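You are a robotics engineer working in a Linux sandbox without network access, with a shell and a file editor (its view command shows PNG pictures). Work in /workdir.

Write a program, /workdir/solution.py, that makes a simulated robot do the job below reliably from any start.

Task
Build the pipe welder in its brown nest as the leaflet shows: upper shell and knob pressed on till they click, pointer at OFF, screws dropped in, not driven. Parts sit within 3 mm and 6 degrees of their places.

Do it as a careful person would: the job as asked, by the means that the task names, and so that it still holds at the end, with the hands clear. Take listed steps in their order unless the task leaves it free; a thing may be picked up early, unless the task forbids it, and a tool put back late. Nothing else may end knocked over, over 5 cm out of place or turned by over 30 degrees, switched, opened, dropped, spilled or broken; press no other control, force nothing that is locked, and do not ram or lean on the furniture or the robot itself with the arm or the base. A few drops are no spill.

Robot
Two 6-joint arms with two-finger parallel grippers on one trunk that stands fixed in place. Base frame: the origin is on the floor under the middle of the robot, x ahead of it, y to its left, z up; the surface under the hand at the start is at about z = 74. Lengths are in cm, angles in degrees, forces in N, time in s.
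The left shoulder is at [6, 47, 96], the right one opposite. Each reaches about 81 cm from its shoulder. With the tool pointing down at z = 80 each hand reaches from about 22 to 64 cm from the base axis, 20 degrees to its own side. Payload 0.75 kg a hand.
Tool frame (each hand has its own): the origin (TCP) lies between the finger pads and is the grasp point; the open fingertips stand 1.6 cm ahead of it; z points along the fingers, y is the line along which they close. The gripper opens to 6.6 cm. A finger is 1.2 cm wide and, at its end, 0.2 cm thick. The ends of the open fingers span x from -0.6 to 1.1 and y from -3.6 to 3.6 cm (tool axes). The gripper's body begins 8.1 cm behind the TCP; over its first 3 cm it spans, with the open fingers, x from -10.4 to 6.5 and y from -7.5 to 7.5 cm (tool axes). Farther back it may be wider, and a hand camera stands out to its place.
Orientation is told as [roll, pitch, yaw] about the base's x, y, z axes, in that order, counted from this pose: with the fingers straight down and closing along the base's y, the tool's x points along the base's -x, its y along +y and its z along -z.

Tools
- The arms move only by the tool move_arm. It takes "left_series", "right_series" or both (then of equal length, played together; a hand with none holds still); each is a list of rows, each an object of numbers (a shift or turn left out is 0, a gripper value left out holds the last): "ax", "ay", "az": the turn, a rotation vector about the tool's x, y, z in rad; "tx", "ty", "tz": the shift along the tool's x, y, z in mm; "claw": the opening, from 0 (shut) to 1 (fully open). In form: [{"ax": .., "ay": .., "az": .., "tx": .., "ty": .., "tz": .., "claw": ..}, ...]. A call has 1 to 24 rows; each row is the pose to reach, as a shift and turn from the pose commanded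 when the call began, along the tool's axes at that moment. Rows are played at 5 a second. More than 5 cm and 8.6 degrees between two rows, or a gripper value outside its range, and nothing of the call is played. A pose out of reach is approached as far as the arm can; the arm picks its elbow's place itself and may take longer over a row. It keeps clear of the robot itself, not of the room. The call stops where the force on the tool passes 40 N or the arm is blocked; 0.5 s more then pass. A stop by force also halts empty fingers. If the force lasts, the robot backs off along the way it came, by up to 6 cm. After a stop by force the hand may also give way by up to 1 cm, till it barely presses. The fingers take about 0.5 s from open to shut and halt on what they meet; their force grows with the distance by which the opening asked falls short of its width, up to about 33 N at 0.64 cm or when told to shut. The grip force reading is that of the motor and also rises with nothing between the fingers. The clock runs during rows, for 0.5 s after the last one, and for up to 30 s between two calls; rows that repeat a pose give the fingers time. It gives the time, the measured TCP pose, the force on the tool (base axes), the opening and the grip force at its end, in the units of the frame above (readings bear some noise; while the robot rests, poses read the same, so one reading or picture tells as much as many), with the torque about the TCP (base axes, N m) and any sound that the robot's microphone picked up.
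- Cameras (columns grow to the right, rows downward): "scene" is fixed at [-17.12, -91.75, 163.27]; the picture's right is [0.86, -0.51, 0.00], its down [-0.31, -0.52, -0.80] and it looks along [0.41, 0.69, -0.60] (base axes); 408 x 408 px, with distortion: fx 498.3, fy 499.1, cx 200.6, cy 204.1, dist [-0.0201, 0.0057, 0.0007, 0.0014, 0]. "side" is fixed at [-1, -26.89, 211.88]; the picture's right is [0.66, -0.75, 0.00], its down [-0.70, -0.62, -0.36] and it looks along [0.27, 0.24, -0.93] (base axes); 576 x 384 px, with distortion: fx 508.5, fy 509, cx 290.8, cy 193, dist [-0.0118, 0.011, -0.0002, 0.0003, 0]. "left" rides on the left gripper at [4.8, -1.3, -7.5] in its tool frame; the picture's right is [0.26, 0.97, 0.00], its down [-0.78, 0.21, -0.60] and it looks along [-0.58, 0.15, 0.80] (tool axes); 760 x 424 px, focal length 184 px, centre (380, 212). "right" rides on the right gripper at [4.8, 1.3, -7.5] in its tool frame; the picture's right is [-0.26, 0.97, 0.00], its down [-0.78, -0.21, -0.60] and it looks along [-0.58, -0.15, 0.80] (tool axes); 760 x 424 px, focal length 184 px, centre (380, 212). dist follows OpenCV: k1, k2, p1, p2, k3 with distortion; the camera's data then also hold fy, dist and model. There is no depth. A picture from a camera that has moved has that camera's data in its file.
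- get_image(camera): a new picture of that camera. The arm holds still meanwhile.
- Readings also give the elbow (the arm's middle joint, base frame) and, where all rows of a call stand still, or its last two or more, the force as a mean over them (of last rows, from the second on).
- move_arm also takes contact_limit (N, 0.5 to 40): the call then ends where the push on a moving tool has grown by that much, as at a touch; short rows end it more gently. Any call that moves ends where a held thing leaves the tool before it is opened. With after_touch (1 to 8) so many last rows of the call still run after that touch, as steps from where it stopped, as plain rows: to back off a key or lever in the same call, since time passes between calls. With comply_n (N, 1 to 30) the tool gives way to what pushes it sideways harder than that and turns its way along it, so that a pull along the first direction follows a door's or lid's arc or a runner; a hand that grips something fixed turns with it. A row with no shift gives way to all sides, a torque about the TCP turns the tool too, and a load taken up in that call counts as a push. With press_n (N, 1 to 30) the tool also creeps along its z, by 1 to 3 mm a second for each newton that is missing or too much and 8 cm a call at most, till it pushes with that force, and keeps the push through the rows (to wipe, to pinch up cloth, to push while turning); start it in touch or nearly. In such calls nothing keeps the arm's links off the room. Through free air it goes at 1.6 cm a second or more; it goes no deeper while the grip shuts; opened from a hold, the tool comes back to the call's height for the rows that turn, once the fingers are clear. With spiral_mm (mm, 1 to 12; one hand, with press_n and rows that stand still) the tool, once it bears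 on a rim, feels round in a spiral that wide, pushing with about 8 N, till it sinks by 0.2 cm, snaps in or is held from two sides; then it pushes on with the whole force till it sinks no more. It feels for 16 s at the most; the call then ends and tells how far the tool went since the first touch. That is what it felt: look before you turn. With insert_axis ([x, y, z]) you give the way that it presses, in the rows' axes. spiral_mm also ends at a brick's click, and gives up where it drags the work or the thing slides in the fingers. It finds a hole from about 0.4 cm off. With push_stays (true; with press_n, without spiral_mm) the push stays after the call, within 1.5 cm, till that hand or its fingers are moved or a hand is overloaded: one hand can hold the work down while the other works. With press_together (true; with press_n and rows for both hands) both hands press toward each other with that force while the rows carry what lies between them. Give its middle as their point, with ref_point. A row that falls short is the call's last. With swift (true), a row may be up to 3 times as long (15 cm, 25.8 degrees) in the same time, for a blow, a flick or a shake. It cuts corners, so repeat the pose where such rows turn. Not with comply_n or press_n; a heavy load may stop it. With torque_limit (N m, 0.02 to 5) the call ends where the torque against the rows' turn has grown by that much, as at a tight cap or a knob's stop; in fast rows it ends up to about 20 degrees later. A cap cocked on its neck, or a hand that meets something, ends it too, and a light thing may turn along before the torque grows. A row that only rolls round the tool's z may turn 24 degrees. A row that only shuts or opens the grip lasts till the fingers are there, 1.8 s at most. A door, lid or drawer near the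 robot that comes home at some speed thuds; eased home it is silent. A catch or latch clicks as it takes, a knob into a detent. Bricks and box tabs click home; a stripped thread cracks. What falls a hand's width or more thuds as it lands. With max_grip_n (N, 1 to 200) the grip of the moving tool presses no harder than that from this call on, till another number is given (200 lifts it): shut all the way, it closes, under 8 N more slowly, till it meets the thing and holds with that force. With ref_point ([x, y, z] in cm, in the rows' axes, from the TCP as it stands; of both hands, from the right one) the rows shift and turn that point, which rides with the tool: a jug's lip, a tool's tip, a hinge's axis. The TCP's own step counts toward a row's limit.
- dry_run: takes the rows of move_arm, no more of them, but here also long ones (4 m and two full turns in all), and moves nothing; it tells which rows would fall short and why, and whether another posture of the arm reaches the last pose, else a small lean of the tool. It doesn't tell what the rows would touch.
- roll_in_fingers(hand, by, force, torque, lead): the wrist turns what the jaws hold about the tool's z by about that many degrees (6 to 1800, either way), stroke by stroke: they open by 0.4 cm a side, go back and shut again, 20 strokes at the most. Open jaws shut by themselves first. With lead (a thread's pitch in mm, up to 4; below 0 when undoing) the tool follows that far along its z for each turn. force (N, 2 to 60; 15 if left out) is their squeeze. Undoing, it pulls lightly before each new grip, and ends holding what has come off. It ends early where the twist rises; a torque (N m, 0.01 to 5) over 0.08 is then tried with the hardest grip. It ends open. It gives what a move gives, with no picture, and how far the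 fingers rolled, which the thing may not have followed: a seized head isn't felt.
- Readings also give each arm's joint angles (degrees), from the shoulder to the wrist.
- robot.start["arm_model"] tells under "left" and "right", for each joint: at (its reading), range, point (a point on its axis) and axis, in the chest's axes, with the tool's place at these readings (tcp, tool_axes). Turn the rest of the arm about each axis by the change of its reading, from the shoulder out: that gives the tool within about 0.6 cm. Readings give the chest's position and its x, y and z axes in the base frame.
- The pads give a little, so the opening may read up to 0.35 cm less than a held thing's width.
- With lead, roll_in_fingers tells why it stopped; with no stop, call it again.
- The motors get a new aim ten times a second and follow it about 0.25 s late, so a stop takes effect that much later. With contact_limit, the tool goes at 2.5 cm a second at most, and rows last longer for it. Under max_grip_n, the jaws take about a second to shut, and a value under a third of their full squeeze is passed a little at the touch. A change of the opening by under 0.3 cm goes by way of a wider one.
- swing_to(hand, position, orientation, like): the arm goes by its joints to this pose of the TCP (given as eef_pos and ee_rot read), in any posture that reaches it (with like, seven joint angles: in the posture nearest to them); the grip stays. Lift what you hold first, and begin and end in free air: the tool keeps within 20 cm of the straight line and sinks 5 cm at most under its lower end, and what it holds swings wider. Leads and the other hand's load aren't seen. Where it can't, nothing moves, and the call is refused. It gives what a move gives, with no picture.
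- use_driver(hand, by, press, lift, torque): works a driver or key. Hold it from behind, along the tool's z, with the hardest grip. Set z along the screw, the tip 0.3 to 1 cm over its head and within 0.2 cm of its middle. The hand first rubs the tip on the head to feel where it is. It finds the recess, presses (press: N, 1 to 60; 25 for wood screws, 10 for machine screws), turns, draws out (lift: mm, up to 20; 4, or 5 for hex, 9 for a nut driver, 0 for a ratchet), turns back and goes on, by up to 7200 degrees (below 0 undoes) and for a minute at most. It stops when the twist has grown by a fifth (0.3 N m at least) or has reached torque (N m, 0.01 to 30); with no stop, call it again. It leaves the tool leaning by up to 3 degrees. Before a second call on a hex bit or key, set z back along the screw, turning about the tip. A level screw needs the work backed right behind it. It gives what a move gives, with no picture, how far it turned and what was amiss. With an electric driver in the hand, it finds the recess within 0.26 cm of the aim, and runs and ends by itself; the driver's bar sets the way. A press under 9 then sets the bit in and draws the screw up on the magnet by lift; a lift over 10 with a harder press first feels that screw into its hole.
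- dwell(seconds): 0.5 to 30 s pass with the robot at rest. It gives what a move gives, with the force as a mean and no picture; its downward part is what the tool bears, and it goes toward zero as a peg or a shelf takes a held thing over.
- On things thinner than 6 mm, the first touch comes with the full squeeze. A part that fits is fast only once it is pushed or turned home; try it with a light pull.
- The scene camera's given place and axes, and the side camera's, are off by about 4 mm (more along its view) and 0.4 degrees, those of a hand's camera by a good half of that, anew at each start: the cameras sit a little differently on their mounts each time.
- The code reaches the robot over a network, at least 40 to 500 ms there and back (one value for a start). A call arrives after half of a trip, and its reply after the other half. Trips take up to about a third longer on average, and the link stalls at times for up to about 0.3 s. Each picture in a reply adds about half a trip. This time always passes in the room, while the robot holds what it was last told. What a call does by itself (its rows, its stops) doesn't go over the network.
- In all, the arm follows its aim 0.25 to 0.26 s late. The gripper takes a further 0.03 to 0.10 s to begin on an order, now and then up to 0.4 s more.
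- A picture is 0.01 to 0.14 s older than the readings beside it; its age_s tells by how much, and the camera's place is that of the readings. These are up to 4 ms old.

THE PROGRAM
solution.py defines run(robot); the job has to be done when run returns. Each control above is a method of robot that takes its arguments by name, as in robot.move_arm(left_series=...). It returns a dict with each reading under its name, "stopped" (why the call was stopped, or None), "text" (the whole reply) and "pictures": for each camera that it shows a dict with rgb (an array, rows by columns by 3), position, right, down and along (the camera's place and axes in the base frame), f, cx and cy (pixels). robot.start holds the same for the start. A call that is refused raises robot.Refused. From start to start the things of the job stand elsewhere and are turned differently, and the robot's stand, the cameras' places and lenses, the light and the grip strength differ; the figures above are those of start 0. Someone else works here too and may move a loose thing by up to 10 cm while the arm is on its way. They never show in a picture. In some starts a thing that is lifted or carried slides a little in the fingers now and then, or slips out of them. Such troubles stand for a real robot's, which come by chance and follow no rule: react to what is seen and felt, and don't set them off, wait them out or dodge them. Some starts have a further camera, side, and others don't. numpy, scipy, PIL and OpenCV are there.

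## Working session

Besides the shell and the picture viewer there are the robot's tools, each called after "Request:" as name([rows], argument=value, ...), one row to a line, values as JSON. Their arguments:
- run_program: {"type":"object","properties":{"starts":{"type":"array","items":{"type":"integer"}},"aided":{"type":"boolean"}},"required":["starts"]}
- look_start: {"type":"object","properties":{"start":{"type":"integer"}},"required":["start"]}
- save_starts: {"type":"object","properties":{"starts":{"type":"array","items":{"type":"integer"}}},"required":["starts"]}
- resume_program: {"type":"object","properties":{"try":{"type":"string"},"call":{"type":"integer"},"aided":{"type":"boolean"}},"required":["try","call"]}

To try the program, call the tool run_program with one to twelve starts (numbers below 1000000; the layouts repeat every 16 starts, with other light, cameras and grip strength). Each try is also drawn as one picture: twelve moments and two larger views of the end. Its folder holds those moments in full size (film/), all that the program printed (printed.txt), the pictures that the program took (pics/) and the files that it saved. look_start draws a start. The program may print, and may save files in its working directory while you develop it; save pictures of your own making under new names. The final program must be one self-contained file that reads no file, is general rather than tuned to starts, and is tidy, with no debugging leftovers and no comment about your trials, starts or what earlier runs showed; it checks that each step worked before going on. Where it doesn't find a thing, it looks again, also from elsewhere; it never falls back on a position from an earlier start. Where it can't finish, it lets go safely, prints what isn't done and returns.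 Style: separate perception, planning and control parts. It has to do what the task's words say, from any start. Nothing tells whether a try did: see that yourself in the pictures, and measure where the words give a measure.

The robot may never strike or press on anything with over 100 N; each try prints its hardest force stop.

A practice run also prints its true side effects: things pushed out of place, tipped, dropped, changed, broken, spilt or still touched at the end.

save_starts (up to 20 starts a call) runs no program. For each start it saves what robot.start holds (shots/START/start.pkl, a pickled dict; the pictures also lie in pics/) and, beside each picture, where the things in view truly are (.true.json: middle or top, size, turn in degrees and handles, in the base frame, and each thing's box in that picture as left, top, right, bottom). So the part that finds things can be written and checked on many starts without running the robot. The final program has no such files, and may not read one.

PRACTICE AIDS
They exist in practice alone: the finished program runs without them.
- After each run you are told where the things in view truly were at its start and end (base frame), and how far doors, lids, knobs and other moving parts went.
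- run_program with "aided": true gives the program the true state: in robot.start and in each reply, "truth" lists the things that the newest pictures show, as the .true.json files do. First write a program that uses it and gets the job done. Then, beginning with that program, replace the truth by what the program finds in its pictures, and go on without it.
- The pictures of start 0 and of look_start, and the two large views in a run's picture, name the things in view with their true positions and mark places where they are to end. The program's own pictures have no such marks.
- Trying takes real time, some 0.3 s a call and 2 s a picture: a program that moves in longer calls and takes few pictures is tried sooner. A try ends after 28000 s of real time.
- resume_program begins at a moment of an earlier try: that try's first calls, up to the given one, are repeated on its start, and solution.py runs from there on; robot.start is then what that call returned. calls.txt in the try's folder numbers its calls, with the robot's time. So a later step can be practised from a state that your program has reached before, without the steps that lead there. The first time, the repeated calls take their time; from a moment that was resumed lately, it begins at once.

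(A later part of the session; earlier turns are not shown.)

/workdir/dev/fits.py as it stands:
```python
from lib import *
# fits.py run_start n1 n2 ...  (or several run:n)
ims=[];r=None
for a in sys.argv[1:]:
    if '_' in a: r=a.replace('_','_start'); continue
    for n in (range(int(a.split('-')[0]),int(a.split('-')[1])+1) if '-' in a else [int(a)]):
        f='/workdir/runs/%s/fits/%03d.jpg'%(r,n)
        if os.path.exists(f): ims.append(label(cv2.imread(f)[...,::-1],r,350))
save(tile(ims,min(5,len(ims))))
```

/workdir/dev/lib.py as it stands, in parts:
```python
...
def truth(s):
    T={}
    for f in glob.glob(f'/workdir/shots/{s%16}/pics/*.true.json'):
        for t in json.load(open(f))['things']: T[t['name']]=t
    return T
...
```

```bash
cd /workdir && for s in 4 9 8 14; do echo == $s; grep -E "mica|terminal|thermo| down | up " runs/018_start$s/log.txt | grep -v TRY | cut -d' ' -f3- | sed -n '/PLAN mica/,/TRUTH term/p' | cut -c1-120 | grep -v "^held.*\[-\?0.[01] -\?0.[01] -\?0.[01]|"; done; grep -hE "TRY (mica|dial)" runs/018_start{8,14}/log.txt | cut -d' ' -f4- | cut -c1-170
```

```text
== 4
PLAN mica shield right 0 0 True 
rest mica shield 0.42 76 [0.1 1.4 -0.0|-0.0 0.0 -0.7] #30
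grip mica shield [0.06 0.10 0.02] 0.10 27.90 
held mica shield 0.59 42 [-0.2 0.2 0.0|-0.5 -0.1 0.2] #31
down [0.17 -0.04 0.89] [-4.40 -5.00 10.80] 
down [0.19 -0.13 0.16] [-2.90 -3.40 5.10] 
held mica shield 0.31 45 [0.3 0.0 0.0|-0.1 0.2 -0.0] #39
up [0.12 0.01 1.97] 0.78 
rest mica shield 0.53 85 [-0.1 -0.9 0.0|0.1 -0.0 0.2] #40
TRUTH mica shield (array([-6.003,  2.858,  1.893]), 91.0, 6, [75.4, 78.5]) [-5.98 2.81 0.25] 
PLAN dial thermostat right 1 0 True 
rest dial thermostat 0.46 202 [-0.2 0.2 -0.0|0.1 0.0 0.1] #41
grip dial thermostat [-0.18 -0.05 -0.28] 0.46 28.10 
held dial thermostat 0.50 104 [-1.0 -0.3 -0.4|0.4 -0.8 0.0] #42
held dial thermostat 0.56 106 [0.3 0.0 0.1|-0.1 0.2 0.0] #43
held dial thermostat 0.51 103 [-0.6 0.1 -0.2|-0.1 -0.5 0.0] #45
down [0.26 0.03 0.53] [-0.10 -1.00 8.70] 
down [0.51 0.02 0.40] [0.00 -2.10 9.60] 
held dial thermostat 0.46 113 [3.6 -0.2 0.8|0.4 4.8 -0.1] #46
up [-0.11 0.28 2.36] 1.16 
rest dial thermostat 0.31 188 [0.9 0.6 0.0|-0.2 0.0 -0.1] #47
TRUTH dial thermostat (array([-4.975, -1.908,  2.705]), -88.0, 14, [75.4, 80.2]) [-4.96 -2.27 0.25] 
down [-0.08 0.01 0.12] [2.80 1.10 3.30] 
down [-0.06 -0.00 0.10] [-2.50 -1.90 7.40] 
up [-0.12 0.02 1.62] 1.73 
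PLAN terminal block right 0 0 True 
rest terminal block 0.59 133 [0.1 0.2 0.0|0.0 -0.0 -0.8] #55
grip terminal block [-0.09 0.02 -0.13] 1.48 27.60 
held terminal block 0.58 112 [0.9 0.0 0.4|-0.2 -1.0 0.0] #56
down [0.02 0.00 0.04] [0.00 -2.10 4.80] 
up [-0.14 -0.04 1.75] 1.99 
rest terminal block 0.65 119 [0.7 -0.5 0.1|0.0 0.0 0.0] #62
TRUTH terminal block (array([-0.631,  2.716,  1.329]), -89.0, 0, [75.4, 77.4]) [-0.64 2.70 0.25] 
== 9
PLAN mica shield right 0 0 True 
rest mica shield 0.43 86 [0.1 1.6 -0.0|-0.1 0.0 -0.9] #30
grip mica shield [-0.06 0.06 -0.10] 0.08 32.60 
held mica shield 0.65 50 [0.1 0.2 0.0|-0.4 0.3 -0.1] #31
down [0.14 -0.04 0.04] [0.50 0.00 5.80] 
held mica shield 0.50 49 [-0.1 -0.1 -0.2|0.1 0.2 -0.4] #36
up [-0.23 -0.18 1.81] 0.78 
rest mica shield 0.53 83 [0.2 -0.3 0.0|0.2 0.0 0.3] #37
TRUTH mica shield (array([-6.031,  2.835,  1.827]), -90.0, 5, [75.4, 78.5]) [-5.98 2.81 0.25] 
PLAN dial thermostat right 2 0 True 
rest dial thermostat 0.34 243 [0.4 -0.5 0.0|-0.1 0.1 -0.7] #38
grip dial thermostat [-0.05 -0.03 -0.01] 0.46 33.00 
held dial thermostat 0.30 162 [-0.7 0.7 0.3|-1.2 -2.1 -0.2] #39
down [-0.01 0.00 0.05] [-0.80 -1.70 7.90] 
held dial thermostat 0.39 147 [-1.7 0.0 -0.3|-0.1 -2.7 -0.0] #43
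up [-0.24 -0.18 2.33] 1.16 
rest dial thermostat 0.58 168 [0.0 0.5 0.0|-0.0 0.0 -0.4] #44
TRUTH dial thermostat (array([-4.918, -2.209,  2.44 ]), -89.0, 0, [75.4, 79.6]) [-4.96 -2.27 0.25] 
down [0.01 -0.02 -0.02] [2.00 0.10 3.70] 
up [-0.15 -0.11 1.61] 1.79 
PLAN terminal block right 0 0 True 
rest terminal block 0.58 159 [-0.1 -0.1 -0.0|0.1 -0.0 0.3] #52
grip terminal block [-0.11 0.10 -0.04] 1.48 33.20 
held terminal block 0.53 112 [0.3 -0.0 0.2|0.1 -0.7 0.1] #53
down [0.25 0.21 0.45] [-4.90 -4.60 15.60] 
down [0.31 0.29 0.44] [-3.50 -4.90 18.00] 
up [-0.06 -0.03 1.41] 1.98 
rest terminal block 0.25 125 [-1.1 0.6 -0.0|-0.0 -0.1 -0.6] #58
TRUTH terminal block (array([-0.378,  2.764,  1.834]), 93.0, 29, [75.4, 78.4]) [-0.64 2.70 0.25] 
== 8
PLAN mica shield right 0 0 True 
rest mica shield 0.36 83 [0.2 1.8 -0.0|-0.1 0.0 -0.8] #30
grip mica shield [0.09 -0.02 0.08] 0.07 32.60 
held mica shield 0.49 42 [0.2 0.1 0.0|-0.4 -0.1 -0.3] #31
down [0.01 -0.07 0.15] [1.20 1.10 2.40] 
down [-0.05 -0.09 0.03] [-1.50 -1.30 4.30] 
held mica shield 0.43 43 [-0.2 -0.0 -0.1|0.0 -0.1 -0.1] #39
up [-0.16 -0.20 1.57] 0.76 
rest mica shield 0.51 66 [-0.1 -1.2 0.0|0.1 -0.0 0.0] #40
TRUTH mica shield (array([-5.893,  2.738,  1.684]), -91.0, 0, [75.4, 78.2]) [-5.98 2.81 0.25] 
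PLAN dial thermostat right 1 0 True 
rest dial thermostat 0.31 262 [3.1 -0.3 0.0|-0.1 -0.1 1.3] #41
grip dial thermostat [0.04 -0.01 -0.01] 0.46 33.30 
held dial thermostat 0.38 208 [-1.2 -0.5 0.4|0.8 -2.9 -0.6] #42
held dial thermostat 0.33 243 [0.2 0.1 0.1|-0.2 -0.2 -0.0] #43
held dial thermostat 0.37 220 [-0.1 -0.2 0.0|0.3 -0.4 -0.1] #45
down [0.01 -0.02 0.10] [1.00 1.20 3.90] 
down [0.04 0.01 0.08] [-2.30 -1.50 9.40] 
held dial thermostat 0.29 211 [0.3 -0.1 0.1|0.1 -0.3 -0.0] #46
up [-0.31 -0.21 2.32] 1.24 
rest dial thermostat 0.38 205 [0.1 0.5 0.0|0.0 -0.1 -0.1] #47
TRUTH dial thermostat (array([-4.994, -2.239,  2.425]), -90.0, 0, [75.4, 79.6]) [-4.96 -2.27 0.25] 
down [-0.08 -0.05 0.07] [1.20 -1.20 6.90] 
up [-0.19 -0.04 1.96] 1.70 
PLAN terminal block right 0 0 True 
rest terminal block 0.58 147 [1.1 0.2 -0.0|0.1 0.0 -0.7] #55
grip terminal block [0.06 0.01 -0.02] 1.47 32.30 
held terminal block 0.55 103 [0.0 -0.1 -0.2|-0.2 -0.2 -0.3] #56
down [0.02 0.02 0.00] [0.60 0.10 5.70] 
held terminal block 0.48 103 [-0.6 -0.0 -0.3|-0.2 -2.5 -0.1] #60
up [-0.26 -0.27 1.70] 1.98 
rest terminal block 0.52 131 [0.3 -0.3 0.0|-0.0 -0.0 -0.1] #61
TRUTH terminal block (array([-0.568,  2.621,  1.337]), -90.0, 0, [75.4, 77.4]) [-0.64 2.70 0.25] 
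== 14
PLAN mica shield right 0 0 True 
rest mica shield 0.37 71 [-0.0 1.4 -0.0|-0.0 -0.0 -0.5] #27
grip mica shield [0.04 0.06 0.07] 0.08 30.90 
down [0.01 0.01 0.05] [1.30 1.10 2.70] 
up [0.00 -0.14 1.80] 0.77 
rest mica shield 0.50 85 [-0.1 -0.1 0.0|0.1 -0.0 0.3] #35
TRUTH mica shield (array([-5.993,  2.832,  1.707]), -90.0, 0, [75.4, 78.2]) [-5.98 2.81 0.25] 
PLAN dial thermostat right 1 0 True 
rest dial thermostat 0.49 211 [-0.5 -0.1 -0.0|-0.0 -0.0 -0.1] #36
grip dial thermostat [0.15 0.05 0.13] 0.45 30.80 
held dial thermostat 0.37 108 [0.5 0.1 0.1|-0.1 0.3 -0.0] #37
held dial thermostat 0.44 107 [-0.4 0.0 -0.1|-0.0 -0.6 0.0] #40
held dial thermostat 0.27 109 [0.5 -0.0 0.1|0.1 0.7 -0.0] #42
down [0.20 0.36 1.64] [-0.20 -1.60 1.50] 
down [0.31 0.50 1.62] [1.10 0.20 1.40] 
held dial thermostat 0.20 108 [0.2 -0.2 -0.1|0.3 0.9 -0.2] #46
up [0.02 0.27 4.04] 1.16 
rest dial thermostat 0.28 174 [0.2 1.4 0.0|-0.1 0.1 -0.6] #47
TRUTH dial thermostat (array([-4.491, -2.273,  2.644]), -89.0, 21, [75.4, 80.0]) [-4.96 -2.27 0.25] 
down [0.07 0.51 0.87] [0.00 -0.70 14.00] 
down [0.10 0.63 0.81] [0.60 0.60 13.10] 
up [-0.05 0.32 0.66] 1.72 
PLAN terminal block right 0 -8 True 
rest terminal block 0.77 113 [-0.1 0.3 -0.0|-0.0 0.0 -0.2] #55
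grip terminal block [0.01 0.05 0.02] 1.48 31.40 
held terminal block 0.69 106 [-0.2 0.0 0.2|-0.1 0.2 0.1] #56
down [-0.05 -0.02 0.02] [-4.20 -4.00 3.60] 
held terminal block 0.66 105 [0.2 0.0 -0.1|-0.0 0.4 0.0] #61
up [-0.17 0.10 1.92] 1.97 
rest terminal block 0.81 111 [0.0 -0.3 0.0|0.0 -0.0 -0.1] #62
TRUTH terminal block (array([-0.726,  2.646,  1.324]), -90.0, 0, [75.4, 77.4]) [-0.64 2.70 0.25] 
mica shield no (-0.2 0.5 1.9 F2) push (-0.5 0.1 -0.9 F5) (-0.3 -0.0 -1.0 F7) sweep (-0.5 0.0 -1.0 F9) raster (-1.3 -0.3 -1.3 F11) 
mica shield no (0.1 -0.8 1.3 F1) push (-0.3 -0.2 -1.1 F3) (-0.3 -0.2 -1.3 F7) sweep (-0.4 -0.1 -1.3 F6) raster (-0.3 -0.4 -1.4 F8) 
mica shield IN (-1.0 1.2 2.6 F2) push (-0.5 0.4 -1.4 F6) sweep (0.8 -0.9 -1.5 F7) raster (1.0 -0.6 -4.7 F1) 
mica shield no (0.1 -0.2 2.0 F2) push (0.0 -0.2 -1.3 F6) sweep (-0.3 0.1 -1.3 F8) raster (-0.8 -0.9 -1.6 F10) 
mica shield no (0.3 0.5 3.4 F2) push (-0.0 0.3 -1.1 F6) sweep (0.3 -0.2 -1.0 F6) raster (-0.1 -0.3 -1.5 F10) 
mica shield no (-0.4 -0.5 1.0 F2) push (-0.1 -0.9 -1.1 F4) (-0.7 -0.5 -1.2 F9) sweep (-1.1 -0.2 -1.2 F10) raster (-1.7 0.6 -1.3 F9) 
mica shield no (-0.1 0.0 0.9 F2) push (-0.1 0.0 -1.3 F5) (-0.0 0.1 -1.3 F5) sweep (-0.0 -0.0 -1.3 F8) raster (0.8 -0.9 -1.7 F5) 
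mica shield no (0.1 -0.4 1.9 F1) push (-0.1 -0.0 -1.3 F5) (-0.4 0.2 -1.4 F8) sweep (-0.3 0.2 -1.5 F9) raster (-1.2 1.4 -1.3 F9) 
mica shield no (0.9 0.1 1.9 F2) push (1.3 -0.3 -1.5 F5) (1.1 -0.2 -1.6 F7) sweep (0.3 -0.1 -1.7 F9) raster (-0.0 -0.7 -1.8 F9) 
mica shield no (-0.8 0.4 2.3 F2) push (0.1 -0.5 -1.4 F6) sweep (-0.7 1.1 -1.4 F9) raster (-0.3 -0.5 -1.6 F7) 
mica shield no (-0.8 0.0 1.8 F2) push (-0.7 -0.2 -1.3 F7) sweep (-0.4 -0.2 -1.4 F6) raster (-1.1 1.3 -1.4 F6) 
mica shield IN (0.1 0.5 2.2 F2) push (0.1 0.5 -1.1 F6) sweep (0.1 0.5 -1.1 F6) raster (0.9 -0.5 -5.0 F1) 
dial thermostat IN (0.4 -0.2 1.8 F2) push (-0.0 -0.1 -2.8 F2) 
dial thermostat IN (-0.1 -0.6 1.2 F2) push (0.3 -1.4 -2.6 F2) 
dial thermostat IN (-0.5 0.2 1.6 F2) push (0.2 -0.2 -1.7 F3) (0.3 -0.6 -4.5 F4) 
dial thermostat IN (0.5 0.5 2.2 F2) push (0.5 0.3 -2.8 F2) 
mica shield no (-1.0 -0.4 3.4 F2) push (-1.1 -0.4 -0.7 F6) sweep (-1.2 -0.3 -0.8 F8) raster (-1.6 -0.7 -0.8 F6) 
mica shield no (-0.6 0.9 3.5 F1) push (-0.6 0.7 -0.7 F6) sweep (0.4 -1.4 -0.8 F7) raster (-0.8 0.8 -0.7 F4) 
mica shield no (0.5 0.5 2.3 F2) push (0.4 0.5 -0.8 F5) (0.2 0.5 -0.9 F8) sweep (0.1 0.6 -0.8 F8) raster (0.7 -1.0 -1.1 F7) 
mica shield no (0.5 0.5 2.9 F2) push (0.5 0.6 -0.9 F6) sweep (0.8 0.3 -0.8 F5) raster (-0.2 -0.2 -0.8 F6) 
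mica shield no (0.2 0.4 2.7 F1) push (0.3 0.2 -0.6 F5) sweep (-0.8 0.6 -0.8 F4) raster (-1.0 0.2 -0.9 F6) 
mica shield no (0.3 -0.5 2.4 F1) push (0.2 -0.6 -0.9 F6) sweep (-0.8 0.5 -1.0 F5) raster (-0.6 -0.8 -1.1 F6) 
mica shield IN (0.3 0.5 2.8 F1) push (-0.3 0.7 -1.0 F5) sweep (-0.1 1.1 -1.8 F2) raster (0.8 -0.4 -3.6 F2) 
dial thermostat IN (-0.3 0.1 3.7 F2) push (-1.0 0.9 0.2 F8) sweep (0.7 -1.0 -4.8 F1) 
dial thermostat IN (-0.2 -1.4 1.7 F2) push (-0.1 -1.3 -2.7 F1) 
dial thermostat no (-1.4 0.6 2.7 F1) push (-1.5 0.3 0.2 F8) sweep (-0.8 0.0 0.0 F8) raster (-1.3 0.1 -0.1 F8) 
dial thermostat no (-0.5 0.0 1.6 F1) push (-0.1 -0.3 -0.0 F9) sweep (-1.0 1.0 -0.2 F9) raster (-1.2 0.2 -0.6 F11) 
dial thermostat no (-0.4 -0.2 1.2 F1) push (-0.4 -0.1 -0.3 F6) sweep (-0.4 0.1 -0.3 F7) raster (-1.0 -0.3 -0.4 F6) 
dial thermostat no (-0.2 -0.4 2.5 F2) push (-0.8 -0.1 -0.4 F8) sweep (-0.4 -0.2 -0.4 F8) raster (-1.9 0.7 -0.6 F10) 
dial thermostat no (0.1 -0.4 1.6 F1) push (-0.3 -0.4 -0.7 F9) sweep (0.1 -0.3 -0.7 F5) raster (-2.2 0.9 -0.7 F5) 
dial thermostat no (-0.8 1.6 2.9 F2) push (-1.0 1.6 -0.9 F10) sweep (0.0 0.3 -0.8 F8) raster (0.0 0.3 -0.8 F7) 
dial thermostat no (0.3 -0.0 2.3 F1) push (-0.2 0.2 -0.7 F8) sweep (1.1 -1.3 -0.9 F7) raster (-1.6 -0.2 -1.2 F5) 
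dial thermostat no (0.1 0.1 2.3 F2) push (0.0 -0.0 -0.7 F6) sweep (-1.4 0.9 -1.1 F7) raster (-1.4 -0.0 -1.0 F9) 
dial thermostat no (0.0 -0.7 1.6 F2) push (0.8 -1.0 -1.1 F5) sweep (-1.5 0.9 -1.2 F7) raster (-0.3 -1.0 -1.2 F6) 
dial thermostat no (0.5 0.4 1.3 F1) push (0.1 0.3 -1.1 F4) (0.0 0.4 -1.2 F8) sweep (-0.1 0.3 -1.1 F8) raster (0.8 -0.9 -1.3 F7) 
```

```bash
cd /workdir/dev && python - <<'E'
from lib import *
T=truth(0)
for n in T: print(n,T[n]['size'],end='; ')
E
grep -E "#(3[0-3]|40|4[1-3]|5[6-8])$" ../runs/018_start9/log.txt | cut -d' ' -f3-; python fits.py 018_9 30 31 32 33 36 37 38 39 53 57 018_8 31 32 33 39 40
```

```text
lower shell [14.1, 11.1, 1.9]; heater unit [17.1, 5.5, 3.6]; green indicator [0.7, 0.7, 2.9]; red indicator [0.7, 0.7, 2.9]; lamp keeper [1.2, 2.6, 1.2]; shaft bush [1.4, 1.4, 1.2]; dial thermostat [2.0, 3.0, 4.2]; terminal block [1.6, 2.2, 2.0]; blue capacitor [0.8, 1.8, 2.0]; rocker switch [1.9, 2.1, 1.6]; mains inlet [1.5, 2.1, 1.6]; mica shield [0.2, 3.2, 2.8]; upper shell [14.1, 11.1, 1.9]; pointer knob [2.6, 2.6, 1.6]; leaflet [42.0, 19.3, 26.5]; rest mica shield 0.43 86 [0.1 1.6 -0.0|-0.1 0.0 -0.9] #30
held mica shield 0.65 50 [0.1 0.2 0.0|-0.4 0.3 -0.1] #31
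held mica shield 0.65 49 [0.1 -0.0 -0.0|0.0 0.1 -0.1] #32
shell 0.66 1191 [-0.1 0.1 0.5|0.1 -0.1 0.2] #33
held dial thermostat 0.32 161 [0.1 -0.0 0.0|0.0 0.1 -0.1] #40
shell 0.68 748 [-0.4 0.5 0.6|0.1 -0.1 0.5] #41
held dial thermostat 0.36 160 [-0.1 -0.1 -0.1|0.2 0.0 0.0] #42
held dial thermostat 0.39 147 [-1.7 0.0 -0.3|-0.1 -2.7 -0.0] #43
held terminal block 0.55 113 [-0.0 0.0 -0.0|-0.0 -0.1 0.1] #56
held terminal block 0.59 112 [-0.0 0.0 -0.1|-0.0 -0.2 0.1] #57
rest terminal block 0.25 125 [-1.1 0.6 -0.0|-0.0 -0.1 -0.6] #58
```

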